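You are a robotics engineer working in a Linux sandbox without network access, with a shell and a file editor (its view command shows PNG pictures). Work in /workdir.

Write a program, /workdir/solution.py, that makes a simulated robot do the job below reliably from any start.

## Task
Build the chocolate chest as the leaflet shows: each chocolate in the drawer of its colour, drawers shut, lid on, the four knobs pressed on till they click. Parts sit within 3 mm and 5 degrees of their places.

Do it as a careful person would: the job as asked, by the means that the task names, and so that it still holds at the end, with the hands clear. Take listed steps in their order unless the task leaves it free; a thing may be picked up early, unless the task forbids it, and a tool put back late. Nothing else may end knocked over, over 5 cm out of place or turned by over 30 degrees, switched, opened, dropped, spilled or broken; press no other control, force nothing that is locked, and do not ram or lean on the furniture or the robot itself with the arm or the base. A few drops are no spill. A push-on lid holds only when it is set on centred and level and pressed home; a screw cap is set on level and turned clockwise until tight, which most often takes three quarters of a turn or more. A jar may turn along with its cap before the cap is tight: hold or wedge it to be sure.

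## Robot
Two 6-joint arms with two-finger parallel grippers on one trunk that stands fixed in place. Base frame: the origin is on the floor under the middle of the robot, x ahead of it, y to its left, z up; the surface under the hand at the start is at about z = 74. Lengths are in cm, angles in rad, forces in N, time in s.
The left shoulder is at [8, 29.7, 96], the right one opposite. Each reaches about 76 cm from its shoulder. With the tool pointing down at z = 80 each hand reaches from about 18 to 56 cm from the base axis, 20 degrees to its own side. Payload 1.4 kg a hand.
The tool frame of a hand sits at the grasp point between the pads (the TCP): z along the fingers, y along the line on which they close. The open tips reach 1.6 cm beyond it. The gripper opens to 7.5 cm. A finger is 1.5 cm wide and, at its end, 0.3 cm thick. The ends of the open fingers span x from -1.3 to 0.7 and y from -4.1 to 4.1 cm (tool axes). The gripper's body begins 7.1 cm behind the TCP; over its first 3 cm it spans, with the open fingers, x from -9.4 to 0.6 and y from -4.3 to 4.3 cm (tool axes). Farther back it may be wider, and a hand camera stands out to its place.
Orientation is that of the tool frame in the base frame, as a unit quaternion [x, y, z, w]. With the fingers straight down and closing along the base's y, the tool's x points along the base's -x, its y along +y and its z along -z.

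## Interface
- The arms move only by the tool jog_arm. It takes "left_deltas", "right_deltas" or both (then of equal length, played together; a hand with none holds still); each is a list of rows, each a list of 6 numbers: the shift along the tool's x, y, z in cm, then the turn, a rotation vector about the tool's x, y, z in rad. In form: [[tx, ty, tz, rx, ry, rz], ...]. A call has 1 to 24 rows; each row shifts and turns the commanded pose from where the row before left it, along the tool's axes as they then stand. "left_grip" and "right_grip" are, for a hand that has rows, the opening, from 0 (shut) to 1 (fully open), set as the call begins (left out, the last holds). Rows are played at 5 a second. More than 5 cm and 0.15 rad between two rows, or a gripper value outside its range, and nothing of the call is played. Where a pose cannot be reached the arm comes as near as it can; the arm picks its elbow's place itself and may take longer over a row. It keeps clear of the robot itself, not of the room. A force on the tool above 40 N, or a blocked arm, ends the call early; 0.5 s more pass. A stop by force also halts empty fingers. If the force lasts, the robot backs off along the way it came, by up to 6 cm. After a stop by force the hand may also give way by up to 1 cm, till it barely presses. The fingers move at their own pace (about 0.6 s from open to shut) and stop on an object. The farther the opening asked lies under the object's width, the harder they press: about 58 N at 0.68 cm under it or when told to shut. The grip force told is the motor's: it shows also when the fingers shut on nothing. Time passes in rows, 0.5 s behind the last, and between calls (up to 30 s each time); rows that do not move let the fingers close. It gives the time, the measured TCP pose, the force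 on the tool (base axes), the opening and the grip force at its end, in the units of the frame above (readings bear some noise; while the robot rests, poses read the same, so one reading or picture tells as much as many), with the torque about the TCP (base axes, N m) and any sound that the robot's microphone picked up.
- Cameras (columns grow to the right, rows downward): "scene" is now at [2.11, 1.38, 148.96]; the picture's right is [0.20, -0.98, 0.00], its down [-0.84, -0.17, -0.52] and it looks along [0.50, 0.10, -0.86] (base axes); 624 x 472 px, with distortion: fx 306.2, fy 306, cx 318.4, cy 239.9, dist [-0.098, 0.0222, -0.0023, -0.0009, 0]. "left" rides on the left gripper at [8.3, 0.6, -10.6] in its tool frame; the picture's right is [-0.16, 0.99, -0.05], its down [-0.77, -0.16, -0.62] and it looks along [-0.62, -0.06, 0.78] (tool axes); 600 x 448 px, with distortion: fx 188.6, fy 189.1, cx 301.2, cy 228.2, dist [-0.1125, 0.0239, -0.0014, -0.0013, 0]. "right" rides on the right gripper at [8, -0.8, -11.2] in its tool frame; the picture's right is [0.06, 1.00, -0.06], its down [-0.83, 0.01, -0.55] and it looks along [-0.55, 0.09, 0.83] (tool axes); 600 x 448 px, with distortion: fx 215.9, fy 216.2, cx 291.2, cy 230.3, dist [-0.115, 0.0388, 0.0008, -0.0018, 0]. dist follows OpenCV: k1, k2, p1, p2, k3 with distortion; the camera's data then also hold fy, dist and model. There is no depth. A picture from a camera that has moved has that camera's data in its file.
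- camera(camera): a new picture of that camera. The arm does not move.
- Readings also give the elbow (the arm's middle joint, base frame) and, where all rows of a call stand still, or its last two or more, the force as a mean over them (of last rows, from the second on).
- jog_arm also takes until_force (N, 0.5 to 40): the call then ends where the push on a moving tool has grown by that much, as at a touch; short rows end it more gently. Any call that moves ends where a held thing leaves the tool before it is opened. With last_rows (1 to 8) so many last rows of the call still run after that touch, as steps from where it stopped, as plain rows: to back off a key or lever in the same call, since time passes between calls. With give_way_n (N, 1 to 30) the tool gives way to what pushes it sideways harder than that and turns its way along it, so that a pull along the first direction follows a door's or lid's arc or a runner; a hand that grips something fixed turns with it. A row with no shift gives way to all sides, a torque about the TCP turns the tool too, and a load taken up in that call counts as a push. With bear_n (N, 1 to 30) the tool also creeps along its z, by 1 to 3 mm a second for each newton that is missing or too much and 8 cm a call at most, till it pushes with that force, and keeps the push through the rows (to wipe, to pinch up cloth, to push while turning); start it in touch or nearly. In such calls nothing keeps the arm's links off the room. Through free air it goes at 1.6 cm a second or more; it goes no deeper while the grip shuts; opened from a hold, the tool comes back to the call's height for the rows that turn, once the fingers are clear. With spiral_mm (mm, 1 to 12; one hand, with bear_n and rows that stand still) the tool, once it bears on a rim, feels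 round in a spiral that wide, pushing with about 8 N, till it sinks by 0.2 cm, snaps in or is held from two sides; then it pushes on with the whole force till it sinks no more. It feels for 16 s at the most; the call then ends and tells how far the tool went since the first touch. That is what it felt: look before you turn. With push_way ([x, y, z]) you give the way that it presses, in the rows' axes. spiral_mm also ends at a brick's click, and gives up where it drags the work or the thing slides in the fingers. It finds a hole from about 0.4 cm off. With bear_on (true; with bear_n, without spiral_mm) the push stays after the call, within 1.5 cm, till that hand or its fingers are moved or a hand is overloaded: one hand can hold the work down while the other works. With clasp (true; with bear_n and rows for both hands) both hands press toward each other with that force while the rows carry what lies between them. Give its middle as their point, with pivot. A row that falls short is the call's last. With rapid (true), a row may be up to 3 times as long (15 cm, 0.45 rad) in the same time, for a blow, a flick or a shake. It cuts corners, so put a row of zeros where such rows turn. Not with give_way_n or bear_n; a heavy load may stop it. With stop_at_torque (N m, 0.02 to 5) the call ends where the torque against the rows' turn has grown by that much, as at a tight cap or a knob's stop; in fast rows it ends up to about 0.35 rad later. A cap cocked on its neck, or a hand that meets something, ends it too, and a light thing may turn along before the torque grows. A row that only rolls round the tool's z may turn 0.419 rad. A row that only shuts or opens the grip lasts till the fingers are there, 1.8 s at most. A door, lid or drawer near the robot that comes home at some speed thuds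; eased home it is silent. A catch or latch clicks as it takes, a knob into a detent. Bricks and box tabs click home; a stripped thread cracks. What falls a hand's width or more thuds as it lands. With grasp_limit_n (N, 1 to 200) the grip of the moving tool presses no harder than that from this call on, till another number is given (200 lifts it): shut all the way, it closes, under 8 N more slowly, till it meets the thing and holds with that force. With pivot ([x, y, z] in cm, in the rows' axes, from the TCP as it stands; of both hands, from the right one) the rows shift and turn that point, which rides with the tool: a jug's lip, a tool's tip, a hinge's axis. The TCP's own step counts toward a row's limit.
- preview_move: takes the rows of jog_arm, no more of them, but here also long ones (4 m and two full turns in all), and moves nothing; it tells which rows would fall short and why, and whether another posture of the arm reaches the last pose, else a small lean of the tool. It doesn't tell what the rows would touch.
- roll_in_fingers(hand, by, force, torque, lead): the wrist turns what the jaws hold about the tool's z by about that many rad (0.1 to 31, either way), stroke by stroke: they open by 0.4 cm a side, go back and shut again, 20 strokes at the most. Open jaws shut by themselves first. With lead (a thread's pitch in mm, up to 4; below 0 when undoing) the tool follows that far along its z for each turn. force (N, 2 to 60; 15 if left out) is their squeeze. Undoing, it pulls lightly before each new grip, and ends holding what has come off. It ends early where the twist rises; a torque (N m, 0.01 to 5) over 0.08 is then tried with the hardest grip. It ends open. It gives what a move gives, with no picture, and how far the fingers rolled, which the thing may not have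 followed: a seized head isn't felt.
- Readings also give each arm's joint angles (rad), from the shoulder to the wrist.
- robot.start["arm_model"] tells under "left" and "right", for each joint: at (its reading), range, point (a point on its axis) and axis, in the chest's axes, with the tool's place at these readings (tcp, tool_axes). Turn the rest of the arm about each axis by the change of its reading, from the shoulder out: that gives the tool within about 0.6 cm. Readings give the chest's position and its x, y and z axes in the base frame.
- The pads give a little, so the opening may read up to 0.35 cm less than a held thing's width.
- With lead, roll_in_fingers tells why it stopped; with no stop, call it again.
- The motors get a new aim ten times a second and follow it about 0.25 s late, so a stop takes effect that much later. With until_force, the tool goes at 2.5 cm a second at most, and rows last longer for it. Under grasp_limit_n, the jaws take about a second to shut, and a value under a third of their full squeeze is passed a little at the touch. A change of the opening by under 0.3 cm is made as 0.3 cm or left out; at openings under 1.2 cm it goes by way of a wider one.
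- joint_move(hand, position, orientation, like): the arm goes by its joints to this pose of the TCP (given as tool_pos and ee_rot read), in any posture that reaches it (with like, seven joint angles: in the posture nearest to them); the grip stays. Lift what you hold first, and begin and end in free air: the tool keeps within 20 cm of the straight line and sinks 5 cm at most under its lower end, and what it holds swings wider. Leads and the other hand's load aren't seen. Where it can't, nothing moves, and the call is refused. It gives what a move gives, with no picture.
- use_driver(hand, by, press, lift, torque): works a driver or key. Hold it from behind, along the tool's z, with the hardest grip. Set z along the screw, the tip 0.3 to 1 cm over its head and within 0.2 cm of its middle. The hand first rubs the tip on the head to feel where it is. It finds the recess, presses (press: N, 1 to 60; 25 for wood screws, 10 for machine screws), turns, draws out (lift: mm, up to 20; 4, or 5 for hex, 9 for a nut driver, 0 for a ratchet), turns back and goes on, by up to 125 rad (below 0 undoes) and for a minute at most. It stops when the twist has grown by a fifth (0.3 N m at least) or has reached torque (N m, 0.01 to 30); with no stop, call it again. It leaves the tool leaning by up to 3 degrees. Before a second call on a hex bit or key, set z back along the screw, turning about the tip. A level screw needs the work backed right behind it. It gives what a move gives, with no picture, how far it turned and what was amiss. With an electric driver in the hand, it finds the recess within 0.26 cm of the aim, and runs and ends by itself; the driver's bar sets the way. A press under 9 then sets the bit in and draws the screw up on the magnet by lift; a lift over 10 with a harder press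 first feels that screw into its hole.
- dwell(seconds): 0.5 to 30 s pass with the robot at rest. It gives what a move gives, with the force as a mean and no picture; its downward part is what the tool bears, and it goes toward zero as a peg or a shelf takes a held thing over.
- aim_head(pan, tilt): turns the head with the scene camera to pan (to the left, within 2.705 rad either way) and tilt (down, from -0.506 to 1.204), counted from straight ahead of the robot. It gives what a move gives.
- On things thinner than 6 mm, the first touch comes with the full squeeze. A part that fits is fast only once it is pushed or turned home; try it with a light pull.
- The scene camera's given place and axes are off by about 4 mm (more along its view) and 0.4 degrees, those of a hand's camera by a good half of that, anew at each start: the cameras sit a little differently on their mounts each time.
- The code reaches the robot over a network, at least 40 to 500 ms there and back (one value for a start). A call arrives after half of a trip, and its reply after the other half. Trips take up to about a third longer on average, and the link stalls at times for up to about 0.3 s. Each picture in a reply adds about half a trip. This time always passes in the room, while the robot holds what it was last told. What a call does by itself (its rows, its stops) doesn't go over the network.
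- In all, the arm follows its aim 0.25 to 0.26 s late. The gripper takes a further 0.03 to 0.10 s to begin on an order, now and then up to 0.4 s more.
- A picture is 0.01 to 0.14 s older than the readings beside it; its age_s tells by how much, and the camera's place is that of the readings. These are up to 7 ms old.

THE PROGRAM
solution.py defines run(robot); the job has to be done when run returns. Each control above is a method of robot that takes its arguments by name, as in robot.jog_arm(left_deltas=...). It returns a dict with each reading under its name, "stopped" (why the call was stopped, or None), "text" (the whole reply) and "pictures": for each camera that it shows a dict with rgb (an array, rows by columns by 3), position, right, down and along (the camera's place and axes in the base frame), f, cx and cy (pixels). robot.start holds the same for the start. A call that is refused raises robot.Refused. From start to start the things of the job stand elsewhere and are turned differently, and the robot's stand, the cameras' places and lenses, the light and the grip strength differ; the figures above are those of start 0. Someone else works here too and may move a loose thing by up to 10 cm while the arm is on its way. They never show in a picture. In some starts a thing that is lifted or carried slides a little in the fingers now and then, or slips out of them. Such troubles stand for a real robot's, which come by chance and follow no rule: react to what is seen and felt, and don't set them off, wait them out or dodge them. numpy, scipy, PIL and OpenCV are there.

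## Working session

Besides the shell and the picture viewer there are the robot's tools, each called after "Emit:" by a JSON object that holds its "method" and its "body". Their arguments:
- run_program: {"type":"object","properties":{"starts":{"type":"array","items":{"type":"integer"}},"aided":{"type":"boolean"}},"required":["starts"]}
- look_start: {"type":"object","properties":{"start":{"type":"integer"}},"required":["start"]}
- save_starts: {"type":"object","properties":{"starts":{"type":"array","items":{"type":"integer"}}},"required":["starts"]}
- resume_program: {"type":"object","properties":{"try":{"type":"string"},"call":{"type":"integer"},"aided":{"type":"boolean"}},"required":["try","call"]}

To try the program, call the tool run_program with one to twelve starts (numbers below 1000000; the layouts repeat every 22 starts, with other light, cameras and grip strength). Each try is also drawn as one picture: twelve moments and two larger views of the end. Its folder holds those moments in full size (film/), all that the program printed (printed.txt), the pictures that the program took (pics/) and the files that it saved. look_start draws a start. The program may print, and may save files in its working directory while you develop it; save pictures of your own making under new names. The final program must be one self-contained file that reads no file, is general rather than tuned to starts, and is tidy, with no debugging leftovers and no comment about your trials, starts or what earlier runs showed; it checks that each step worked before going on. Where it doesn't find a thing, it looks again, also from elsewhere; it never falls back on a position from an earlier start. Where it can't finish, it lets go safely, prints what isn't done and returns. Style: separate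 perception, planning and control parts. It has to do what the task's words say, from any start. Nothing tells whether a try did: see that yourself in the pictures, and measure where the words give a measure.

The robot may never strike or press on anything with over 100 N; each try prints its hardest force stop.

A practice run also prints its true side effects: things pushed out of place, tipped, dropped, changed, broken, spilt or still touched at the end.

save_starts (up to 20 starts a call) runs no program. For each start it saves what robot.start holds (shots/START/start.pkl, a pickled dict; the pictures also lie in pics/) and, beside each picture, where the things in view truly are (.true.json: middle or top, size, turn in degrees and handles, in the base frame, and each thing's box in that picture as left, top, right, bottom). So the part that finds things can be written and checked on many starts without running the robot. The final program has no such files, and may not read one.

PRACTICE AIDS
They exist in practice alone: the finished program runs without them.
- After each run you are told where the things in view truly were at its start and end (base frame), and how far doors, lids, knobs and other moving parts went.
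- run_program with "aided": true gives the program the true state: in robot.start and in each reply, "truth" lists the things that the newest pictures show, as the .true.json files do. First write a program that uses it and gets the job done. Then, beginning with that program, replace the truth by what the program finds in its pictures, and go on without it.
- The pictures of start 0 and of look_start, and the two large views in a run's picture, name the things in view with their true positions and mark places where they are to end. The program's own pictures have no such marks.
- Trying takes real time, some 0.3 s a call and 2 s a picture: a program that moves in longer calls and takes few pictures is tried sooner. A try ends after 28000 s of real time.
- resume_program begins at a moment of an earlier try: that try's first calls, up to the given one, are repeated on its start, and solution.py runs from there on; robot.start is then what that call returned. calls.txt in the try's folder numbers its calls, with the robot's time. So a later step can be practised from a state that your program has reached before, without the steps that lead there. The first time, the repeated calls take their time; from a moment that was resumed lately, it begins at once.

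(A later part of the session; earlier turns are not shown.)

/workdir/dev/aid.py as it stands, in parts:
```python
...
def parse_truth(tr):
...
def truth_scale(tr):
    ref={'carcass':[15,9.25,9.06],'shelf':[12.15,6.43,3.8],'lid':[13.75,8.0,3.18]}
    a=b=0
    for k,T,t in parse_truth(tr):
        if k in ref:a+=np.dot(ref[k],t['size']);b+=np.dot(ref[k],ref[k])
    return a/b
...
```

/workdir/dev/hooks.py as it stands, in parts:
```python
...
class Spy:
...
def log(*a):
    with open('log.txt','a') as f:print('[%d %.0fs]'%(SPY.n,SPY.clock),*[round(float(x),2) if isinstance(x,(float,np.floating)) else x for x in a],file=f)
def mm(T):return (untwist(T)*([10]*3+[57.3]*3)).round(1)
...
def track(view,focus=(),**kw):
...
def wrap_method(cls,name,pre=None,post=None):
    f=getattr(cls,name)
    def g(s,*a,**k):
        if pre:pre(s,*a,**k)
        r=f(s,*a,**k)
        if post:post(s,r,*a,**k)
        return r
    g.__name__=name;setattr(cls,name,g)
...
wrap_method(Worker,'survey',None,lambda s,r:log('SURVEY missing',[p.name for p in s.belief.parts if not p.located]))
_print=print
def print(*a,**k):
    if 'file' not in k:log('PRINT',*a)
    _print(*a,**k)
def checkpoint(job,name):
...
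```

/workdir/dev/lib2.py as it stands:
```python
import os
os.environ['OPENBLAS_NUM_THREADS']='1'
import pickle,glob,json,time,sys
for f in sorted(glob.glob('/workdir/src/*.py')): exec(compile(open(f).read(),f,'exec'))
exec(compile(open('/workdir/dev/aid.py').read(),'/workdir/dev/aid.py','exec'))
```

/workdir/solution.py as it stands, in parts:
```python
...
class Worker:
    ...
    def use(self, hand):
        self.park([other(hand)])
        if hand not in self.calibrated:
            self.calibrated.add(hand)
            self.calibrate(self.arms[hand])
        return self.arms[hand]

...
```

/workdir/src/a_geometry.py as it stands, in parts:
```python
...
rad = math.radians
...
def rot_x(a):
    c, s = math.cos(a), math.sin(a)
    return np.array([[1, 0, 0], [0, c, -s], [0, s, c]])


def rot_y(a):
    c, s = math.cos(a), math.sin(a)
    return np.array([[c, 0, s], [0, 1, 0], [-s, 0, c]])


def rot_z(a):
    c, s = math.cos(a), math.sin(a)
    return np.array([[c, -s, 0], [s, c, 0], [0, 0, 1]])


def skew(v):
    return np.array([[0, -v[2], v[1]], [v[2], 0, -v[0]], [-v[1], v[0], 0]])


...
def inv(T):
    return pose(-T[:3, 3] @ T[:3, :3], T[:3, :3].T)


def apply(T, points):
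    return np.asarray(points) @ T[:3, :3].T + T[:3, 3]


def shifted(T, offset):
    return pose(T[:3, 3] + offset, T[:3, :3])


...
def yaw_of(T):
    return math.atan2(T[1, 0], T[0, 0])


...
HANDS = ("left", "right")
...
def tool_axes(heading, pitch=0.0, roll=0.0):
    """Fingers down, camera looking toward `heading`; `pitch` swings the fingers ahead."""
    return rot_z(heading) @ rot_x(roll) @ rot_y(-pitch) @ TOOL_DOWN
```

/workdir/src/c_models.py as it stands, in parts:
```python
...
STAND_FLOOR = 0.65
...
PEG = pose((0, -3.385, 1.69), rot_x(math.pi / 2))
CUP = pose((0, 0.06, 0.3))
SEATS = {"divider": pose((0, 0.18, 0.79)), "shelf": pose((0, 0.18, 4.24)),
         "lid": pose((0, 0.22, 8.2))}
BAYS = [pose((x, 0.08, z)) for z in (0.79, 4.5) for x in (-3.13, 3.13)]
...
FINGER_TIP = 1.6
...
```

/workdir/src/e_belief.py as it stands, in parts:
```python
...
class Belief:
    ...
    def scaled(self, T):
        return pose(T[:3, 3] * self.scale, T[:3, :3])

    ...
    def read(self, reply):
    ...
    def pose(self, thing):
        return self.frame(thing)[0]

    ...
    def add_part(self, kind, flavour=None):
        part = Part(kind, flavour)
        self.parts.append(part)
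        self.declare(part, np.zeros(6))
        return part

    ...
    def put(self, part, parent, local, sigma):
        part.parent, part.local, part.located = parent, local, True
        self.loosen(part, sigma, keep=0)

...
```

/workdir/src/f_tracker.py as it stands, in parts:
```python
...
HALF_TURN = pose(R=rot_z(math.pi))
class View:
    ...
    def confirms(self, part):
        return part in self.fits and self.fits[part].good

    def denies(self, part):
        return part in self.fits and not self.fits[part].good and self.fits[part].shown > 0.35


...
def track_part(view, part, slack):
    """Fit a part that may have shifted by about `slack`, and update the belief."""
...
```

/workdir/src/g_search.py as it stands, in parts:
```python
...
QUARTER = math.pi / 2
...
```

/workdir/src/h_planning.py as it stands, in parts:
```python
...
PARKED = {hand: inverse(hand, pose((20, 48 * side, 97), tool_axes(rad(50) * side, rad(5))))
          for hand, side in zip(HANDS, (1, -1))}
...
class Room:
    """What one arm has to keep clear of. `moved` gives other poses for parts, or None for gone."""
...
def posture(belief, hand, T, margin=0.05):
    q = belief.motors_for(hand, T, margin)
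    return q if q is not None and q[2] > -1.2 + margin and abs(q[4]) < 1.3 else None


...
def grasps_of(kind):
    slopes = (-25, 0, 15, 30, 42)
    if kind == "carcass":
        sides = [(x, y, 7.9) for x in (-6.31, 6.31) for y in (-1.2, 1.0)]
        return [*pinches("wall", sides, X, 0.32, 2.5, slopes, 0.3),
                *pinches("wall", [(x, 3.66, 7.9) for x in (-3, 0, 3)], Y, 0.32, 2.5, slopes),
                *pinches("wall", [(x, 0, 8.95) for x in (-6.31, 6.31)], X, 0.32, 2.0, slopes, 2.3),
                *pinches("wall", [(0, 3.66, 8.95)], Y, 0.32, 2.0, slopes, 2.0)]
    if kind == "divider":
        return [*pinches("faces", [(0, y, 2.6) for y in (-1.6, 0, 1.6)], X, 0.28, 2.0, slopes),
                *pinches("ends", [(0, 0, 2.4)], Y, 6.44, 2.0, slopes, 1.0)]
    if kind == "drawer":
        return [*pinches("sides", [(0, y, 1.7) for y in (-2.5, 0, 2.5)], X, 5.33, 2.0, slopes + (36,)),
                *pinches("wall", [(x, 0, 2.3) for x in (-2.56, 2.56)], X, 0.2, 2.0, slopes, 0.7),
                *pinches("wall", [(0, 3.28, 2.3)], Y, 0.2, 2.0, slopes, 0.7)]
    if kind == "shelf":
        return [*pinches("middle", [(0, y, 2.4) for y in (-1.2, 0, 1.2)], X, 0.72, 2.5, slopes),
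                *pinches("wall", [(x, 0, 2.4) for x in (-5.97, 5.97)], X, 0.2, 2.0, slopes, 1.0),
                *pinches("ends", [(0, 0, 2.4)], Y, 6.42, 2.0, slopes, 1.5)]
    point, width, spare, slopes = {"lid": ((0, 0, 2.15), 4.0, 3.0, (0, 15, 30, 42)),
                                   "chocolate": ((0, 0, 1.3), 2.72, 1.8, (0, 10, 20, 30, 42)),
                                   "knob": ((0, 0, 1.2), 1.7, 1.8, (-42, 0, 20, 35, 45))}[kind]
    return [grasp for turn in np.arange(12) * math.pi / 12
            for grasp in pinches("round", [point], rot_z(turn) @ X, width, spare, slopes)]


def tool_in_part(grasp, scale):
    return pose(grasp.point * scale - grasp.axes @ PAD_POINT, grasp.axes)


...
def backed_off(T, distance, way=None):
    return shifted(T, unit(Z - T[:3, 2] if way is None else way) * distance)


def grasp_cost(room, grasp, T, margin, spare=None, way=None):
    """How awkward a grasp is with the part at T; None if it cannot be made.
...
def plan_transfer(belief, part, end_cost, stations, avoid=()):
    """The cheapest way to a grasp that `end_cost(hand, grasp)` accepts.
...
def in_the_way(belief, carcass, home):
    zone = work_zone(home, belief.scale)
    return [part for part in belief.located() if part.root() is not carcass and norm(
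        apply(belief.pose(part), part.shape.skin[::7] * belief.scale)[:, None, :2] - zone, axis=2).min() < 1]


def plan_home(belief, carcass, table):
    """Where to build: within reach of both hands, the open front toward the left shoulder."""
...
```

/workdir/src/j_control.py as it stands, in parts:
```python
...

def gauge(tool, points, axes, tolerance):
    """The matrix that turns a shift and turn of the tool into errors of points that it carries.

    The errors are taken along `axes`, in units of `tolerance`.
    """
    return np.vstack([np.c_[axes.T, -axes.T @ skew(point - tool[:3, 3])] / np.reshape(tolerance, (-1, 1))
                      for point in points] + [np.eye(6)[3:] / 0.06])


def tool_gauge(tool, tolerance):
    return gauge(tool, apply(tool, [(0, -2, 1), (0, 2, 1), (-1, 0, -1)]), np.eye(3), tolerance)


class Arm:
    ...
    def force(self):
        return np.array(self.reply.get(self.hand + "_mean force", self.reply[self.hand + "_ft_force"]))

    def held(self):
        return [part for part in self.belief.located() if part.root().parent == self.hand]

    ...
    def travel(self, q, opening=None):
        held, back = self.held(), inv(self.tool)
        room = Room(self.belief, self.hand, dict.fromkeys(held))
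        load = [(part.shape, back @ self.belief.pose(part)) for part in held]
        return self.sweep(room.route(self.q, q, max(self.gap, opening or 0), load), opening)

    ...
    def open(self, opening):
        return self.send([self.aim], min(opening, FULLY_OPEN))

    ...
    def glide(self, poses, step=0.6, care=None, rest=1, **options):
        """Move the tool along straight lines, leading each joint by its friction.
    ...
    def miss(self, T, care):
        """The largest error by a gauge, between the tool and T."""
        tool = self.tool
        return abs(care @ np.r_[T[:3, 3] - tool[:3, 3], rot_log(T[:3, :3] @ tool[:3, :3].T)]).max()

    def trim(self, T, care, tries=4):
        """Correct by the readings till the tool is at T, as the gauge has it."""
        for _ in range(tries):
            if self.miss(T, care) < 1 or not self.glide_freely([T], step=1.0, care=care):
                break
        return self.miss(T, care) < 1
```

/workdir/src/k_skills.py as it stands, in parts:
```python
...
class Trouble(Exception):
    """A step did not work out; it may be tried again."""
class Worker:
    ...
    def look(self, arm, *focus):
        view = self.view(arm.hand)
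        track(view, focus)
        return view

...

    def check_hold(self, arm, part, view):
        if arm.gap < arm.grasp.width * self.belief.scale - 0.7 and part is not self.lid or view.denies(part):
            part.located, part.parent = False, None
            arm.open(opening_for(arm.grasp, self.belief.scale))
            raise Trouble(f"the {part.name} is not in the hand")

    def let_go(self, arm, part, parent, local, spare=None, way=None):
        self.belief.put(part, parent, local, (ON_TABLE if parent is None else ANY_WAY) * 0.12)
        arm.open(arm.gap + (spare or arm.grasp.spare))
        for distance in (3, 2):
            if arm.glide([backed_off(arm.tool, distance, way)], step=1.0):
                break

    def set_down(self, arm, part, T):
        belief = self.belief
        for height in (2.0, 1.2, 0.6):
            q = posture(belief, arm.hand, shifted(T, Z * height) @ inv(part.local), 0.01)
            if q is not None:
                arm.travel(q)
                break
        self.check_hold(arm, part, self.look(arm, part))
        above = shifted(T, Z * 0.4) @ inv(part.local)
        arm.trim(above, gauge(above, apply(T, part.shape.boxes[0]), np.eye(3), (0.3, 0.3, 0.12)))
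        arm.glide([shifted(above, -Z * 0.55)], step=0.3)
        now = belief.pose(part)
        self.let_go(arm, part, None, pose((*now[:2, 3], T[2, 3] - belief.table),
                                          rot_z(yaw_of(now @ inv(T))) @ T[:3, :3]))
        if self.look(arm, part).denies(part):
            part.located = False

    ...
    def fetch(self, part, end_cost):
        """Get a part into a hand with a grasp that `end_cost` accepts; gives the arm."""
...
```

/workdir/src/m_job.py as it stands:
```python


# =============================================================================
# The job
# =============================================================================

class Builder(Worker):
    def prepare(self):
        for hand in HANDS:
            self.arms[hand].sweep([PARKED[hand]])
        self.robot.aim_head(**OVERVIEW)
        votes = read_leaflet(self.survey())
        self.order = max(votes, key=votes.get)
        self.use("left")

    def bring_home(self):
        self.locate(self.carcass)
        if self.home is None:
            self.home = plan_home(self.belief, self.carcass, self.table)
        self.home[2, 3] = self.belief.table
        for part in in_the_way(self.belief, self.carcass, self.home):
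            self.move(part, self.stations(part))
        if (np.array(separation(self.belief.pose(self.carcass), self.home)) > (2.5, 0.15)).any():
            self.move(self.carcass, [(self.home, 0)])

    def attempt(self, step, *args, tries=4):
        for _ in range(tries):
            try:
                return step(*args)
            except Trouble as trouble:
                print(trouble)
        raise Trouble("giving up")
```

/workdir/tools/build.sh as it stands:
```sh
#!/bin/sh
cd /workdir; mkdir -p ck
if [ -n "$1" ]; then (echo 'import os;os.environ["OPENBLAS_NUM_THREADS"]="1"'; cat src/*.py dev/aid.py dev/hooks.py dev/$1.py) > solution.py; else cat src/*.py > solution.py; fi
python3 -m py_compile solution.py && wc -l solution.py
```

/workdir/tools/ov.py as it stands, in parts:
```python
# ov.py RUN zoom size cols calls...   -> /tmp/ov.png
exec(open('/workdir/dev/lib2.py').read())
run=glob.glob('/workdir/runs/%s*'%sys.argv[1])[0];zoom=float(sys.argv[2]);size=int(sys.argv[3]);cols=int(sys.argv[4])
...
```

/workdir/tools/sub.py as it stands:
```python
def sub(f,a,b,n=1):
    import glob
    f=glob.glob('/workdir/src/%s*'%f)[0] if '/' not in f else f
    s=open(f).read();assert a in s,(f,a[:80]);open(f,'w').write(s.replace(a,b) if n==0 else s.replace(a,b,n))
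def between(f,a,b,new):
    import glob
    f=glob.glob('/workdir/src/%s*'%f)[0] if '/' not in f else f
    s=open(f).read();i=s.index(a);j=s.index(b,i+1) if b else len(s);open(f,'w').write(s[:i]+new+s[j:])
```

```bash
cd /workdir && python3 - <<'E'
exec(open('tools/sub.py').read())
between('j','def gauge(','def tool_gauge','''def gauge(tool, points, axes, tolerance):
    """The matrix that turns a shift and turn of the tool into errors of points that it carries.

    The errors are taken along `axes`, in units of `tolerance` (for all, by axis or by point).
    """
    return np.vstack([np.c_[axes.T, -axes.T @ skew(point - tool[:3, 3])] / allowed[:, None]
                      for point, allowed in zip(points, np.broadcast_to(tolerance, points.shape))]
                     + [np.eye(6)[3:] / 0.06])


''')
sub('h','Y, 6.44, 2.0, slopes, 1.0)','Y, 6.44, 2.0, slopes, 6.0)')
between('k','    def check_hold','    def let_go','''    def check_hold(self, arm, part, view):
        least = 0.5 if part is self.lid else 0.45 * arm.grasp.width * self.belief.scale
        if arm.gap < least:
            part.located, part.parent = False, None
            raise Trouble(f"the {part.name} is not in the hand")
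        if view.denies(part) and not track_part(view, part, 1.5):
            raise Trouble(f"the {part.name} has shifted in the hand")

''')
E
cat > src/i_ways.py <<'E'


# =============================================================================
# Planning 3: the way of each part into its seat
# =============================================================================

def stage(y, z, tilt, tolerance, free=False):
    """A pose short of the seat, with the far edge `tilt` degrees down; `free` if nothing touches."""
    return SimpleNamespace(offset=pose((0, y, z), rot_x(-rad(tilt))), free=free,
                           tolerance=np.array(tolerance))


def way_in(points, stages, hands, spare, retreat=None):
    return SimpleNamespace(points=np.array(points, float), stages=stages, hands=hands, spare=spare,
                           retreat=retreat)


def foot(x, y):
    return [(-x, y, 0), (x, y, 0), (-x, -y, 0), (x, -y, 0)]


WAYS_IN = {
    "divider": way_in([(0, 3.2, 0), (0, 3.2, 3.4), (0, -3.2, 0)], [
        stage(-2.2, 5.0, 5, 1.0),
        stage(-0.3, 4.1, 5, [(0.03, 0.13, 0.15), (0.07, 0.2, 0.3), (0.1, 0.3, 0.3)], free=True),
        stage(-0.3, 2.9, 5, (0.15, 0.3, 0.4)),
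        stage(-0.25, 0.6, 5, (0.12, 0.25, 0.25)),
        stage(0.1, 0.5, 2, (0.15, 0.3, 0.35)),
        stage(0.1, -0.2, 0, (0.15, 0.3, 0.38))], ("left",), 1.2),
    "drawer": way_in(foot(2.6, 3.3), [
        stage(-9.0, 1.0, 0, 1.0),
        stage(-7.3, 0.35, 0, [(0.045, 0.2, 0.15)] * 2 + [(0.08, 0.2, 0.2)] * 2, free=True),
        stage(-5.8, 0.25, 0, (0.15, 0.45, 0.3)),
        stage(-2.6, 0.05, 0, (0.2, 0.5, 0.3))], ("left",), 1.2),
    "shelf": way_in(foot(6.0, 3.2), [
        stage(-1.0, 7.0, 6, 1.0),
        stage(-0.35, 5.55, 6, [(0.04, 0.15, 0.15)] * 2 + [(0.06, 0.2, 0.2)] * 2, free=True),
        stage(-0.35, 4.4, 6, (0.15, 0.3, 0.3)),
        stage(0.15, 4.35, 4, (0.15, 0.3, 0.3)),
        stage(0.15, 3.2, 0, (0.2, 0.35, 0.45)),
        stage(0.0, -0.2, 0, (0.2, 0.3, 0.38))], ("left",), 1.5),
    "lid": way_in(foot(6.6, 3.8), [
        stage(0, 3.0, 0, 1.0),
        stage(0, 1.3, 0, (0.07, 0.08, 0.16), free=True),
        stage(0, -0.25, 0, (0.3, 0.3, 0.45))], HANDS, 2.0),
    "chocolate": way_in([(0, 0, 0)], [
        stage(-0.3, 4.2, 0, 1.0),
        stage(0, 3.4, 0, (0.12, 0.15, 0.4), free=True),
        stage(0, 1.2, 0, (0.07, 0.08, 0.2), free=True),
        stage(0, 0.15, 0, (0.15, 0.15, 0.2))], HANDS, 0.6, Z),
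}


def seatings(kind):
    """The ways (turn, cost) in which a part may be held while it goes into its seat."""
    if kind == "chocolate":
        return [(pose(Z * 1.3 * math.sin(rad(math.hypot(side, ahead))),
                      rot_y(rad(side)) @ rot_x(rad(ahead)) @ rot_z(rad(yaw))), 0.1 * math.hypot(side, ahead))
                for side, ahead in ((0, 0), (7, 0), (-7, 0), (7, 7), (-7, 7), (13, 0), (-13, 0))
                for yaw in range(0, 360, 15)]
    return [(np.eye(4), 0.0)] + [(HALF_TURN, 0.0)] * (kind != "drawer")


def plan_seating(belief, part, seat):
    """A function that gives the cost and the turn of the best seating for a hand and a grasp."""
    way, known = WAYS_IN[part.kind], {}
    rooms = {hand: Room(belief, hand, {part: None}, False) for hand in way.hands}
    first, last = (seat @ belief.scaled(way.stages[k].offset) for k in (0, -1))

    def cost_of(hand, grasp, turn):
        key = hand, *(turn @ tool_in_part(grasp, 1)).round(3).ravel()
        if key not in known:
            known[key] = None
            if posture(belief, hand, first @ turn @ tool_in_part(grasp, belief.scale)) is not None:
                known[key] = grasp_cost(rooms[hand], grasp, last @ turn, 0.15, way.spare, way.retreat)
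        return known[key]

    def best(hand, grasp):
        choices = [(cost + toll + 0.8 * (1 + (turn[:3, :3] @ grasp.axes)[0, 1]), turn)
                   for turn, toll in turns * (hand in way.hands)
                   if (cost := cost_of(hand, grasp, turn)) is not None]
        return min(choices, key=lambda choice: choice[0], default=(None, None))

    turns = seatings(part.kind)
    return best
E
cat > src/l_fitting.py <<'E'


# =============================================================================
# Skills 2: fitting parts into the chest
# =============================================================================

class Fitter(Worker):
    def place_on(self, parent, local):
        return self.belief.pose(parent) @ self.belief.scaled(local)

    def watch(self, arm, part):
        view = self.look(arm, part, self.carcass)
        if part.parent == arm.hand:
            self.check_hold(arm, part, view)
        if view.denies(self.carcass) and not track_part(view, self.carcass, 2.0):
            raise Trouble("the chest is not where it was")
        return view

    def steer(self, arm, part, parent, local, points, step):
        """Move, look and correct till points of the held part are where `local` puts them."""
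        def goal():
            place = self.place_on(parent, local)
            tool = place @ inv(part.local)
            return tool, gauge(tool, apply(place, points * self.belief.scale),
                               self.belief.pose(parent)[:3, :3], step.tolerance)

        for _ in range(4 if step.free else 2):
            tool, care = goal()
            if step.free:
                arm.trim(tool, care * 1.2)
            else:
                arm.glide([tool], step=0.35, care=care)
            self.watch(arm, part)
            if arm.miss(*goal()) < 1:
                return True
        return step.free and arm.miss(*goal()) < 2.5

    def insert(self, part, parent, seat):
        """Fetch a part and guide it into its seat; where it catches, draw back and aim anew."""
        belief, way = self.belief, WAYS_IN[part.kind]
        seating = plan_seating(belief, part, self.place_on(parent, seat))
        arm = self.fetch(part, lambda hand, grasp: seating(hand, grasp)[0])
        turn = seating(arm.hand, arm.grasp)[1]
        points = apply(inv(turn), way.points)

        def tool_at(step):
            return self.place_on(parent, seat @ step.offset @ turn) @ inv(part.local)

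        q = posture(belief, arm.hand, tool_at(way.stages[0]), 0.0)
        if q is None:
            raise Trouble(f"the seat of the {part.name} is out of reach")
        arm.travel(q)
        self.watch(arm, part)
        for aside in (0, 0.04, -0.04, 0.08, -0.08):
            if all(self.steer(arm, part, parent, shifted(seat, X * aside) @ step.offset @ turn, points, step)
                   for step in way.stages[1:]):
                break
            arm.glide([tool_at(way.stages[1])], step=0.5)
            self.watch(arm, part)
        else:
            raise Trouble(f"the {part.name} does not go in")
        short = inv(self.place_on(parent, seat)) @ belief.pose(part)
        rest = pose(short[:3, 3] * (0, part.kind == "drawer", 0), rot_z(yaw_of(turn)))
        self.let_go(arm, part, parent, belief.scaled(seat) @ rest, way.spare, way.retreat)
        self.watch(arm, part)
        return arm

    def shut_drawer(self, drawer, bay):
        """Push on the front with both fingertips, one on either side of the peg."""
        belief, arm = self.belief, self.use("left")
        pusher = pose(PEG[:3, 3] * belief.scale, tool_axes(QUARTER, rad(44))) @ pose((0.6, 0, -FINGER_TIP))
        q = posture(belief, "left", belief.pose(drawer) @ shifted(pusher, -1.2 * Y), 0.0)
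        if q is None:
            raise Trouble(f"the {drawer.name} is out of reach")
        arm.travel(q)
        arm.open(2.0)
        for beyond in (0.15, 0.3, 0.45):
            tool = self.place_on(self.carcass, bay) @ shifted(pusher, beyond * Y)
            arm.glide([tool], step=0.35, care=tool_gauge(tool, 0.3))
            belief.put(drawer, self.carcass, belief.scaled(bay), (0.04, 0.3, 0.01, 0.005, 0.005, 0.01))
            arm.glide([self.place_on(self.carcass, bay) @ shifted(pusher, (0, -1.5, 3.0))], step=1.0)
            if self.watch(arm, drawer).confirms(drawer) and drawer.local[1, 3] > bay[1, 3] - 0.15:
                return
            arm.glide([belief.pose(drawer) @ shifted(pusher, -1.2 * Y)], step=1.0)
        raise Trouble(f"the {drawer.name} does not shut")
E
sed -i 's/class Builder(Worker)/class Builder(Fitter)/' src/m_job.py
python3 - <<'E'
exec(open('/workdir/tools/sub.py').read())
sub('/workdir/dev/hooks.py','_print=print\n','''def _steer(s,r,arm,p,par,local,pts,step):
    pl=s.place_on(par,local);R=s.belief.pose(par)[:3,:3];k=s.belief.scale
    e=(apply(s.belief.pose(p),pts*k)-apply(pl,pts*k))@R*10
    log('STEER',p.name,step.offset[1:3,3],r,e[0].round(1),e[-1].round(1),'F',arm.force.round())
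wrap_method(Fitter,'steer',None,_steer)
wrap_method(Fitter,'insert',None,lambda s,r,p,par,seat:log('INSERTED',p.name,mm(inv(s.belief.scaled(seat))@p.local)))
wrap_method(Fitter,'shut_drawer',None,lambda s,r,p,seat:log('SHUT',p.name,mm(inv(s.belief.scaled(seat))@p.local)))
_print=print
''')
E
cat > dev/x3.py <<'E'
def experiment(job,name):
    if name is None:
        job.prepare();log(job.order,job.belief.scale,job.belief.table)
    C=job.carcass;o=job.order
    def drawer(i):
        job.insert(job.drawers[o[i]],C,BAYS[i]);job.shut_drawer(job.drawers[o[i]],BAYS[i])
    def choc(i):job.insert(job.chocolates[o[i]],job.drawers[o[i]],CUP)
    steps=[('home',job.bring_home),('divider',lambda:job.insert(job.divider,C,SEATS['divider'])),('d1',lambda:drawer(1)),('d0',lambda:drawer(0)),('c1',lambda:choc(1)),('c0',lambda:choc(0)),
      ('shelf',lambda:job.insert(job.shelf,C,SEATS['shelf'])),('d3',lambda:drawer(3)),('d2',lambda:drawer(2)),('c3',lambda:choc(3)),('c2',lambda:choc(2)),('lid',lambda:job.insert(job.lid,C,SEATS['lid']))]
    names=[n for n,_ in steps]
    for n,f in steps[names.index(name)+1 if name else 0:]:
        for k in range(3):
            try:f();break
            except Trouble as t:
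                print(t)
                if any(a.held() for a in job.arms.values()) or 'chest' in str(t) or 'shut' in str(t):return
        else:return
        checkpoint(job,n)
E
tools/build.sh x3
```

```text
2326 solution.py
```

Emit:
{"method": "resume_program", "body": {"try": "010_start0", "call": 75}}

```text
start 0: the program ran to its end; ended at 250 s after 64 calls; force stops 0; side effects: none; picture: runs/012_start0/film.png
truly, at the start (base frame, cm): chest carcass middle [50.6, 8.3, 78.6], turned 124.0 degrees; gold divider middle [64.2, 48.1, 76.4], turned -6.0 degrees; white shelf insert middle [51.2, 55.6, 75.9], turned -113.0 degrees; gold bow lid middle [52.1, -21.5, 75.6], turned 166.0 degrees; red paper drawer middle [64.4, 26.1, 75.7], turned -115.0 degrees; red foil chocolate middle [63.4, -7.0, 75.2], turned -81.0 degrees; purple paper drawer middle [51.9, 42.6, 75.7], turned 68.0 degrees; purple foil chocolate middle [58.6, 21.2, 75.2], turned -68.0 degrees; green paper drawer middle [49.4, 22.2, 75.7], turned -105.0 degrees; green foil chocolate middle [31.7, 33.2, 75.2], turned 94.0 degrees; blue paper drawer middle [66.4, 36.7, 75.7], turned 83.0 degrees; blue foil chocolate middle [63.3, 7.7, 75.2], turned 151.0 degrees; gold drawer knob middle [38.7, 13.2, 75.0], turned 74.0 degrees; gold drawer knob middle [69.9, 19.5, 75.0], turned -83.0 degrees; gold drawer knob middle [51.7, 28.5, 75.0], turned -90.0 degrees; gold drawer knob middle [31.8, -1.9, 75.0], turned -34.0 degrees
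truly, at the end (base frame, cm): chest carcass middle [34.3, -0.2, 78.6], turned -136.0 degrees; gold divider middle [51.0, 11.0, 74.2], turned 102.0 degrees; white shelf insert middle [51.2, 55.6, 75.9], turned -113.0 degrees; gold bow lid middle [52.1, -21.5, 75.6], turned 166.0 degrees; red paper drawer middle [64.4, 26.1, 75.7], turned -115.0 degrees; red foil chocolate middle [63.4, -7.0, 75.2], turned -81.0 degrees; purple paper drawer middle [51.9, 42.6, 75.7], turned 68.0 degrees; purple foil chocolate middle [58.6, 21.2, 75.2], turned -68.0 degrees; green paper drawer middle [49.4, 22.2, 75.7], turned -105.0 degrees; green foil chocolate middle [31.7, 33.2, 75.2], turned 94.0 degrees; blue paper drawer middle [66.4, 36.7, 75.7], turned 83.0 degrees; blue foil chocolate middle [63.3, 7.7, 75.2], turned 151.0 degrees; gold drawer knob middle [38.7, 13.2, 75.0], turned 74.0 degrees; gold drawer knob middle [69.9, 19.5, 75.0], turned -83.0 degrees; gold drawer knob middle [51.7, 28.5, 75.0], turned -90.0 degrees; gold drawer knob middle [37.8, 22.0, 75.0], turned -34.0 degrees
the divider is not where it was
the divider is not to be seen
the divider is not to be seen
cpu 8 calls 139
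```

```bash
cd /workdir && cat runs/012_start0/log.txt | cut -c1-200 | head -22; python3 tools/ov.py 012 2.4 180 3 $(grep divider runs/012_start0/log.txt | grep look | sed 's/\[\([0-9]*\).*/\1/' | tail -6)
```

```text
[75 130s] RESTORED /workdir/ck/130.3_36.72.pkl home 0.05
[75 130s] PICK divider left ends [0.  0.  2.4] 42 at [64. 48.] 174
[79 139s] look l [ 0.6 -0.1  0.9 -0.1  0.5 -0.2] 5 | divider 1 0.98 0.95 0.77 [-0.8 -1.5 -0.2 -0.5  0.2  0.1]
[81 141s] look l [ 0.2  1.5  1.5 -0.1  0.2  0.1] 5 | divider 1 0.65 1.00 0.65 [ 0.1  0.1 -0.1 -0.3  0.   0. ]
[86 148s] gap 6.49 of 6.4 6.0 force [0.09 0.14 0.69]
[88 150s] look l [ 0.8 -0.5  0.1  0.   0.5 -0. ] 3 | divider 1 1.00 0.99 1.00 [ 0.3  0.1  0.6  0.2 -0.3 -0.4]
[88 150s] SETDOWN divider [52. 10.] 120
[92 156s] look l [-1.4  1.2  0.8 -0.2 -0.2 -0.3] 5 | divider 1 0.97 0.96 1.00 [-0.6  0.1 -0.2 -0.   0.4 -0.3]
[97 162s] look l [-1.2  0.4 -0.4  0.1 -0.3 -0.3] 5 | divider 0 0.05 0.25 1.00 [0. 0. 0. 0. 0. 0.]
[99 168s] SURVEY missing ['divider']
[101 174s] look l [-0.6  0.9 -0.4  0.  -0.2 -0. ] 7
[103 177s] look l [ 0.2  0.2  0.  -0.1 -0.1  0.2] 6
[105 180s] look l [ 0.1  0.2 -0.6 -0.1 -0.   0.1] 7
[107 184s] look l [ 0.6  0.6  1.4 -0.6 -0.1  0.1] 6
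[107 184s] PICK divider left faces [0.  1.6 2.6] 15 at [49. 12.] 120
[109 187s] look l [-0.4  0.1 -1.  -0.1 -0.1 -0. ] 5 | divider 0 0.36 0.58 1.00 [-0. -0.  0.  0.  0. -0.]
[109 187s] PRINT the divider is not where it was
[111 193s] SURVEY missing ['divider']
[113 198s] look l [-1.   0.6 -0.4  0.1 -0.3 -0.1] 7
[115 201s] look l [ 0.1 -0.1 -0.   0.  -0.2  0.1] 6
[117 204s] look l [ 0.1 -0.1 -0.6  0.  -0.   0.1] 7
[119 208s] look l [ 0.4  0.4  0.7 -0.3 -0.1  0. ] 7
```

View /tmp/ov.png

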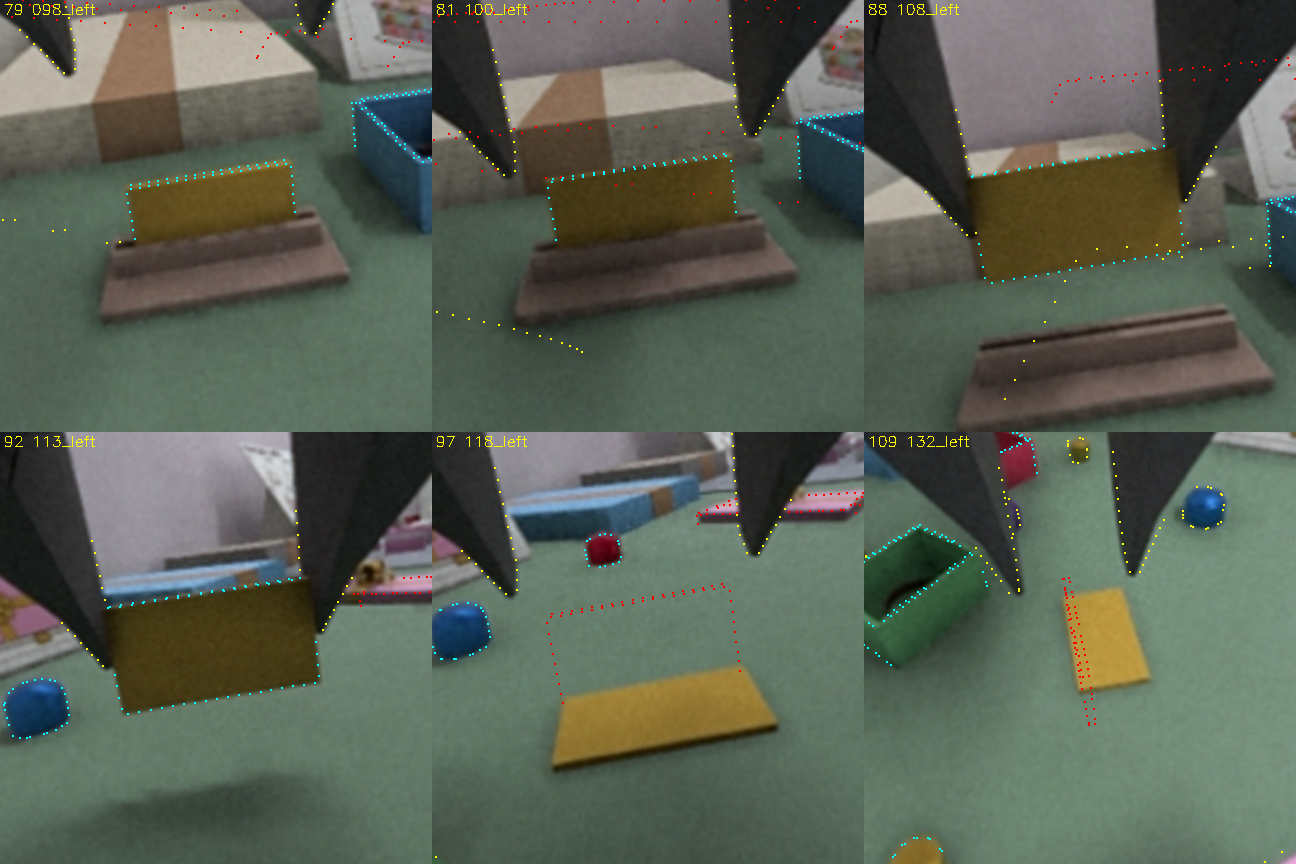

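```bash
cd /workdir && python3 - <<'E'
exec(open('tools/sub.py').read())
sub('k','''        above = shifted(T, Z * 0.4) @ inv(part.local)
        arm.trim(above, gauge(above, apply(T, part.shape.boxes[0]), np.eye(3), (0.3, 0.3, 0.12)))
        arm.glide([shifted(above, -Z * 0.55)], step=0.3)
''','''        on_edge = part is self.divider
        above = shifted(T, Z * (0.2 if on_edge else 0.4)) @ inv(part.local)
        arm.trim(above, gauge(above, apply(T, part.shape.boxes[0]), np.eye(3), (0.3, 0.3, 0.1)))
        if not on_edge:
            arm.glide([shifted(above, -Z * 0.55)], step=0.3)
''')
E
tools/build.sh x3
```

```text
2328 solution.py
```

Emit:
{"method": "resume_program", "body": {"try": "010_start0", "call": 75}}

```text
start 0: the program ran to its end; ended at 239 s after 57 calls; force stops 0; side effects: none; picture: runs/013_start0/film.png
truly, at the start (base frame, cm): chest carcass middle [50.6, 8.3, 78.6], turned 124.0 degrees; gold divider middle [64.2, 48.1, 76.4], turned -6.0 degrees; white shelf insert middle [51.2, 55.6, 75.9], turned -113.0 degrees; gold bow lid middle [52.1, -21.5, 75.6], turned 166.0 degrees; red paper drawer middle [64.4, 26.1, 75.7], turned -115.0 degrees; red foil chocolate middle [63.4, -7.0, 75.2], turned -81.0 degrees; purple paper drawer middle [51.9, 42.6, 75.7], turned 68.0 degrees; purple foil chocolate middle [58.6, 21.2, 75.2], turned -68.0 degrees; green paper drawer middle [49.4, 22.2, 75.7], turned -105.0 degrees; green foil chocolate middle [31.7, 33.2, 75.2], turned 94.0 degrees; blue paper drawer middle [66.4, 36.7, 75.7], turned 83.0 degrees; blue foil chocolate middle [63.3, 7.7, 75.2], turned 151.0 degrees; gold drawer knob middle [38.7, 13.2, 75.0], turned 74.0 degrees; gold drawer knob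 middle [69.9, 19.5, 75.0], turned -83.0 degrees; gold drawer knob middle [51.7, 28.5, 75.0], turned -90.0 degrees; gold drawer knob middle [31.8, -1.9, 75.0], turned -34.0 degrees
truly, at the end (base frame, cm): chest carcass middle [34.3, -0.2, 78.6], turned -136.0 degrees; gold divider middle [50.6, 11.2, 74.2], turned 47.0 degrees; white shelf insert middle [51.2, 55.6, 75.9], turned -113.0 degrees; gold bow lid middle [52.1, -21.5, 75.6], turned 166.0 degrees; red paper drawer middle [64.4, 26.1, 75.7], turned -115.0 degrees; red foil chocolate middle [63.4, -7.0, 75.2], turned -81.0 degrees; purple paper drawer middle [51.9, 42.6, 75.7], turned 68.0 degrees; purple foil chocolate middle [58.6, 21.2, 75.2], turned -68.0 degrees; green paper drawer middle [49.4, 22.2, 75.7], turned -105.0 degrees; green foil chocolate middle [31.7, 33.2, 75.2], turned 94.0 degrees; blue paper drawer middle [66.4, 36.7, 75.7], turned 83.0 degrees; blue foil chocolate middle [63.3, 7.7, 75.2], turned 151.0 degrees; gold drawer knob middle [38.7, 13.2, 75.0], turned 74.0 degrees; gold drawer knob middle [69.9, 19.5, 75.0], turned -83.0 degrees; gold drawer knob middle [51.7, 28.5, 75.0], turned -90.0 degrees; gold drawer knob middle [37.8, 22.0, 75.0], turned -34.0 degrees
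the divider is not where it was
the divider is not where it was
the divider is not to be seen
cpu 8 calls 132
```

```bash
cd /workdir && sed -n 5,10p runs/013_start0/log.txt | cut -c1-160; cat > dev/x4.py <<'E'
def experiment(job,name):
    B=job.belief;p=job.divider
    if name=='home':
        arm=job.fetch(p,lambda h,g:0 if h=='left' and g.style=='ends' else None)
        T=pose((44,14,B.table),rot_z(rad(160)))
        arm.travel(posture(B,'left',shifted(T,Z*2)@inv(p.local)))
        r=job.arms['right'];R=tool_axes(rad(70),rad(35));sight=R@rot_y(-rad(20))@Z
        r.travel(posture(B,'right',pose(T[:3,3]+Z-sight*22-R@B.mounts['right'][:3,3],R)),7.5)
        checkpoint(job,'held')
    arm=job.arms['left'];r=job.arms['right'];T=pose((44,14,B.table),rot_z(rad(160)))
    def side():track(job.view('right'),most=0)
    job.look(arm,p);side()
    above=shifted(T,Z*0.2)@inv(p.local)
    arm.trim(above, gauge(above, apply(T, p.shape.boxes[0]), np.eye(3), (0.3, 0.3, 0.1)));log(mm(inv(T)@B.pose(p)))
    side();arm.open(7.5);side();arm.glide([backed_off(arm.tool,3)],step=1);side()
E
tools/build.sh x4
```

```text
[86 148s] gap 6.51 of 6.4 5.7 force [ 0.28  0.12 -0.09]
[88 150s] look l [ 1.  -0.5  0.1 -0.1  0.3 -0. ] 4 | divider 1 0.94 0.98 1.00 [-0.4 -0.2  1.4 -0.2  0.1  0.2]
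[88 150s] SETDOWN divider [52. 10.] 120
[92 156s] look l [-1.4  1.2  0.6 -0.1 -0.2 -0.4] 5 | divider 1 0.97 0.97 1.00 [-0.3 -0.  -0.1 -0.   0.4 -0.1]
[97 162s] look l [-0.7  0.2 -0.6  0.  -0.3 -0.3] 5 | divider 0 0.05 0.22 1.00 [0. 0. 0. 0. 0. 0.]
[99 168s] SURVEY missing ['divider']
2325 solution.py
```

Emit:
{"method": "resume_program", "body": {"try": "010_start0", "call": 75}}

```text
start 0: the program ran to its end; ended at 172 s after 29 calls; force stops 0; side effects: none; picture: runs/014_start0/film.png
truly, at the start (base frame, cm): chest carcass middle [50.6, 8.3, 78.6], turned 124.0 degrees; gold divider middle [64.2, 48.1, 76.4], turned -6.0 degrees; white shelf insert middle [51.2, 55.6, 75.9], turned -113.0 degrees; gold bow lid middle [52.1, -21.5, 75.6], turned 166.0 degrees; red paper drawer middle [64.4, 26.1, 75.7], turned -115.0 degrees; red foil chocolate middle [63.4, -7.0, 75.2], turned -81.0 degrees; purple paper drawer middle [51.9, 42.6, 75.7], turned 68.0 degrees; purple foil chocolate middle [58.6, 21.2, 75.2], turned -68.0 degrees; green paper drawer middle [49.4, 22.2, 75.7], turned -105.0 degrees; green foil chocolate middle [31.7, 33.2, 75.2], turned 94.0 degrees; blue paper drawer middle [66.4, 36.7, 75.7], turned 83.0 degrees; blue foil chocolate middle [63.3, 7.7, 75.2], turned 151.0 degrees; gold drawer knob middle [38.7, 13.2, 75.0], turned 74.0 degrees; gold drawer knob middle [69.9, 19.5, 75.0], turned -83.0 degrees; gold drawer knob middle [51.7, 28.5, 75.0], turned -90.0 degrees; gold drawer knob middle [31.8, -1.9, 75.0], turned -34.0 degrees
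truly, at the end (base frame, cm): chest carcass middle [34.3, -0.2, 78.6], turned -136.0 degrees; gold divider middle [45.5, 13.1, 74.3], turned -118.0 degrees; gold bow lid middle [52.1, -21.5, 75.6], turned 166.0 degrees; red paper drawer middle [64.4, 26.1, 75.7], turned -115.0 degrees; red foil chocolate middle [63.4, -7.0, 75.2], turned -81.0 degrees; purple paper drawer middle [51.9, 42.6, 75.7], turned 68.0 degrees; green paper drawer middle [49.4, 22.2, 75.7], turned -105.0 degrees; green foil chocolate middle [31.7, 33.2, 75.2], turned 94.0 degrees; blue paper drawer middle [66.4, 36.7, 75.7], turned 83.0 degrees; blue foil chocolate middle [63.3, 7.7, 75.2], turned 151.0 degrees; gold drawer knob middle [38.7, 13.2, 75.0], turned 74.0 degrees; gold drawer knob middle [69.9, 19.5, 75.0], turned -83.0 degrees; gold drawer knob middle [51.7, 28.5, 75.0], turned -90.0 degrees; gold drawer knob middle [37.8, 22.0, 75.0], turned -34.0 degrees; leaflet middle [85.4, 11.1, 87.8], turned -99.0 degrees
ck held 94
cpu 2 calls 104
```

```bash
cd /workdir && cat runs/014_start0/log.txt | cut -c1-200 | tail -8; python3 tools/ov.py 014 3.5 110 4 $(grep "look r" runs/014_start0/log.txt | sed 's/\[\([0-9]*\).*/\1/' | tail -4)
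```

```text
[88 150s] look l [ 0.7 -0.4  0.1 -0.   0.4 -0.1] 4 | divider 1 0.96 0.99 1.00 [-0.1 -0.6  1.  -1.2 -0.1  0.1]
[94 165s] CHECKPOINT held
[95 165s] look l [-1.3  0.5  0.9 -0.2 -0.  -0.4] 5 | divider 1 0.97 0.96 1.00 [-0.4  0.   0.1 -0.1 -0.   0.1]
[96 165s] look r [0. 0. 0. 0. 0. 0.] 0
[99 169s] [ 2.6 -0.3  1.6  0.2 -1.5 -0.4]
[100 169s] look r [0. 0. 0. 0. 0. 0.] 0
[102 170s] look r [0. 0. 0. 0. 0. 0.] 0
[104 172s] look r [0. 0. 0. 0. 0. 0.] 0
```

View /tmp/ov.png

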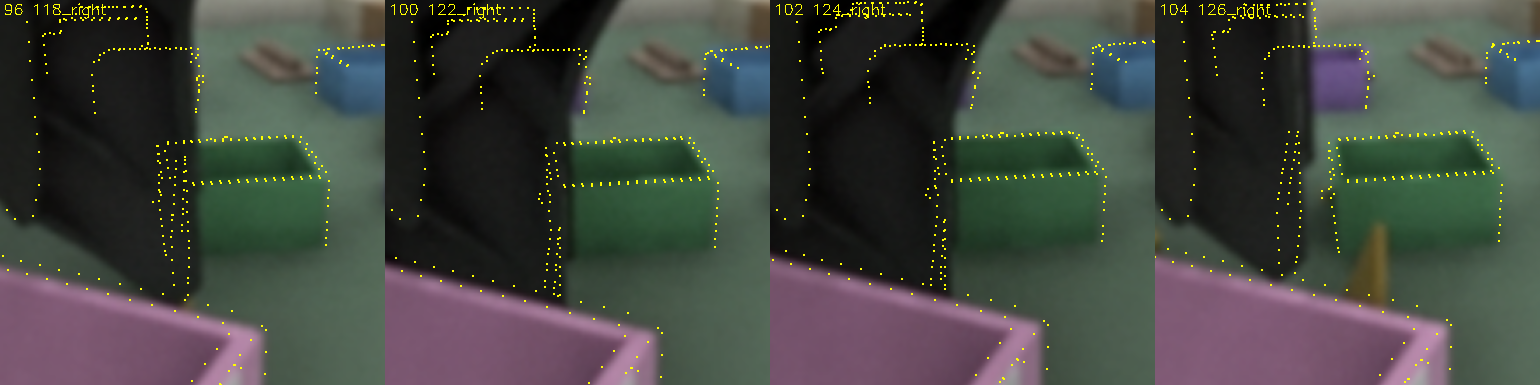

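```bash
cd /workdir && cat >> dev/lib2.py <<'E'
def from_truth(s):
    st=pickle.load(open('/workdir/shots/%d/start.pkl'%s,'rb'));B=Belief(st);seen=[];P={}
    tr=[]
    for f in sorted(glob.glob('/workdir/shots/%d/pics/*.true.json'%s)):
        t=json.load(open(f));tr+=t.get('things',t) if isinstance(t,dict) else t
    B['scale'][0]=truth_scale(tr);L=parse_truth(tr);B['table'][0]=np.median([T[2,3] for k,T,t in L])
    for k,T,t in L:
        if (k,t['centre']) in seen:continue
        seen.append((k,t['centre']));p=B.add_part(*k.split()[::-1]);P[k if k!='knob' else 'knob%d'%sum(a=='knob' for a,_ in seen)]=p
        T=T.copy();T[2,3]=STAND_FLOOR*(k=='divider');B.put(p,None,T,np.zeros(6))
        if k=='divider':P['stand']=B.add_part('stand');B.put(P['stand'],None,shifted(T,-Z*STAND_FLOOR),np.zeros(6))
    for h in HANDS:B.arms[h].q=PARKED[h]
    return B,P
TABLE=np.array([[16,-42],[95,-42],[95,75],[16,75]],'f4')
E
python3 - <<'E'
exec(open('/workdir/tools/sub.py').read())
sub('h','for y in (-1.6, 0, 1.6)], X, 0.28','for y in (-2.3, -1.2, 0, 1.2, 2.3)], X, 0.28')
exec(open('/workdir/dev/lib2.py').read())
for s in range(22):
    B,P=from_truth(s);home=plan_home(B,P['carcass'],TABLE)
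    for p in in_the_way(B,P['carcass'],home):p.located=False
    P['carcass'].local=shifted(home,-Z*B.table);d=P['divider'];t=time.time()
    seat=plan_seating(B,d,home@B.scaled(SEATS['divider']));L=d.local.copy();out=[]
    for lean in (0,3,6,9,12,15):
        sgn=-np.sign(L[0,0]);d.local=L@pose(Z*3)@pose(R=rot_y(sgn*rad(lean)))@pose(-Z*3)
        leg=plan_transfer(B,d,lambda h,g:seat(h,g)[0] if g.style=='faces' else None,[])
        if leg:
            g=leg[1];out.append('%d: y%.1f p%d c%.1f+%.1f'%(lean,g.point[1],g.pitch,grasp_cost(Room(B,'left',{},False),g,B.pose(d),0.05),seat('left',g)[0]))
    print(s,' | '.join(out[:3]),'%.1fs'%(time.time()-t))
E
```

```text
0 9: y-2.3 p42 c1.9+0.0 | 12: y-2.3 p42 c1.3+0.0 | 15: y-1.2 p42 c1.2+0.0 0.2s
1 0: y0.0 p30 c0.1+0.0 | 3: y-1.2 p15 c0.3+0.0 | 6: y-2.3 p15 c0.6+0.0 0.2s
2 0: y-1.2 p15 c0.1+0.0 | 3: y-1.2 p15 c0.2+0.0 | 6: y-1.2 p15 c0.5+0.0 0.2s
3 0: y-1.2 p30 c0.1+0.2 | 3: y-2.3 p15 c0.4+0.0 | 6: y-1.2 p15 c0.5+0.0 0.1s
4 6: y-2.3 p42 c1.3+0.0 | 9: y-2.3 p42 c0.9+0.0 | 12: y-2.3 p42 c0.9+0.0 0.1s
5 0: y-2.3 p42 c0.2+0.2 | 3: y-1.2 p42 c0.2+0.2 | 6: y-1.2 p30 c0.5+0.2 0.1s
6 0: y0.0 p30 c1.6+0.0 | 3: y0.0 p30 c0.5+0.0 | 6: y-2.3 p15 c0.6+0.0 0.2s
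7 0: y0.0 p30 c0.4+0.0 | 3: y-1.2 p15 c0.3+0.0 | 6: y-1.2 p15 c0.6+0.0 0.2s
8 0: y-1.2 p15 c0.1+0.0 | 3: y-1.2 p15 c0.3+0.0 | 6: y-1.2 p15 c0.6+0.0 0.2s
9 0: y-1.2 p15 c0.1+0.0 | 3: y-1.2 p15 c0.2+0.0 | 6: y-1.2 p15 c0.5+0.0 0.2s
10 0: y0.0 p30 c0.1+0.0 | 3: y-1.2 p15 c0.3+0.0 | 6: y-2.3 p15 c0.6+0.0 0.2s
11 6: y0.0 p42 c1.9+0.0 | 9: y0.0 p42 c1.2+0.0 | 12: y0.0 p30 c0.9+0.0 0.1s
12 0: y-1.2 p15 c0.1+0.0 | 3: y-1.2 p15 c0.2+0.0 | 6: y-1.2 p15 c0.5+0.0 0.2s
13 0: y-1.2 p15 c0.1+0.0 | 3: y-1.2 p15 c0.2+0.0 | 6: y-1.2 p15 c0.5+0.0 0.1s
14 0: y-1.2 p15 c0.1+0.0 | 3: y-1.2 p15 c0.3+0.0 | 6: y-1.2 p15 c0.6+0.0 0.2s
15 9: y-2.3 p42 c2.3+0.1 | 12: y-2.3 p42 c1.6+0.1 | 15: y-2.3 p42 c1.2+0.1 0.1s
16 0: y0.0 p30 c1.2+0.0 | 3: y0.0 p30 c0.3+0.0 | 6: y-1.2 p15 c0.6+0.0 0.2s
17 0: y-1.2 p42 c0.1+0.2 | 3: y-1.2 p42 c0.2+0.2 | 6: y-1.2 p30 c0.5+0.2 0.1s
18 0: y-1.2 p15 c0.1+0.0 | 3: y-1.2 p15 c0.3+0.0 | 6: y-2.3 p15 c0.5+0.0 0.2s
19 0: y0.0 p42 c0.7+0.0 | 3: y0.0 p30 c0.3+0.0 | 6: y-1.2 p15 c0.6+0.0 0.2s
20 0: y-2.3 p42 c0.1+0.2 | 3: y-1.2 p42 c0.2+0.2 | 6: y-1.2 p30 c0.5+0.2 0.1s
21 0: y-1.2 p30 c0.1+0.2 | 3: y-2.3 p15 c0.2+0.0 | 6: y-1.2 p15 c0.5+0.0 0.1s
```

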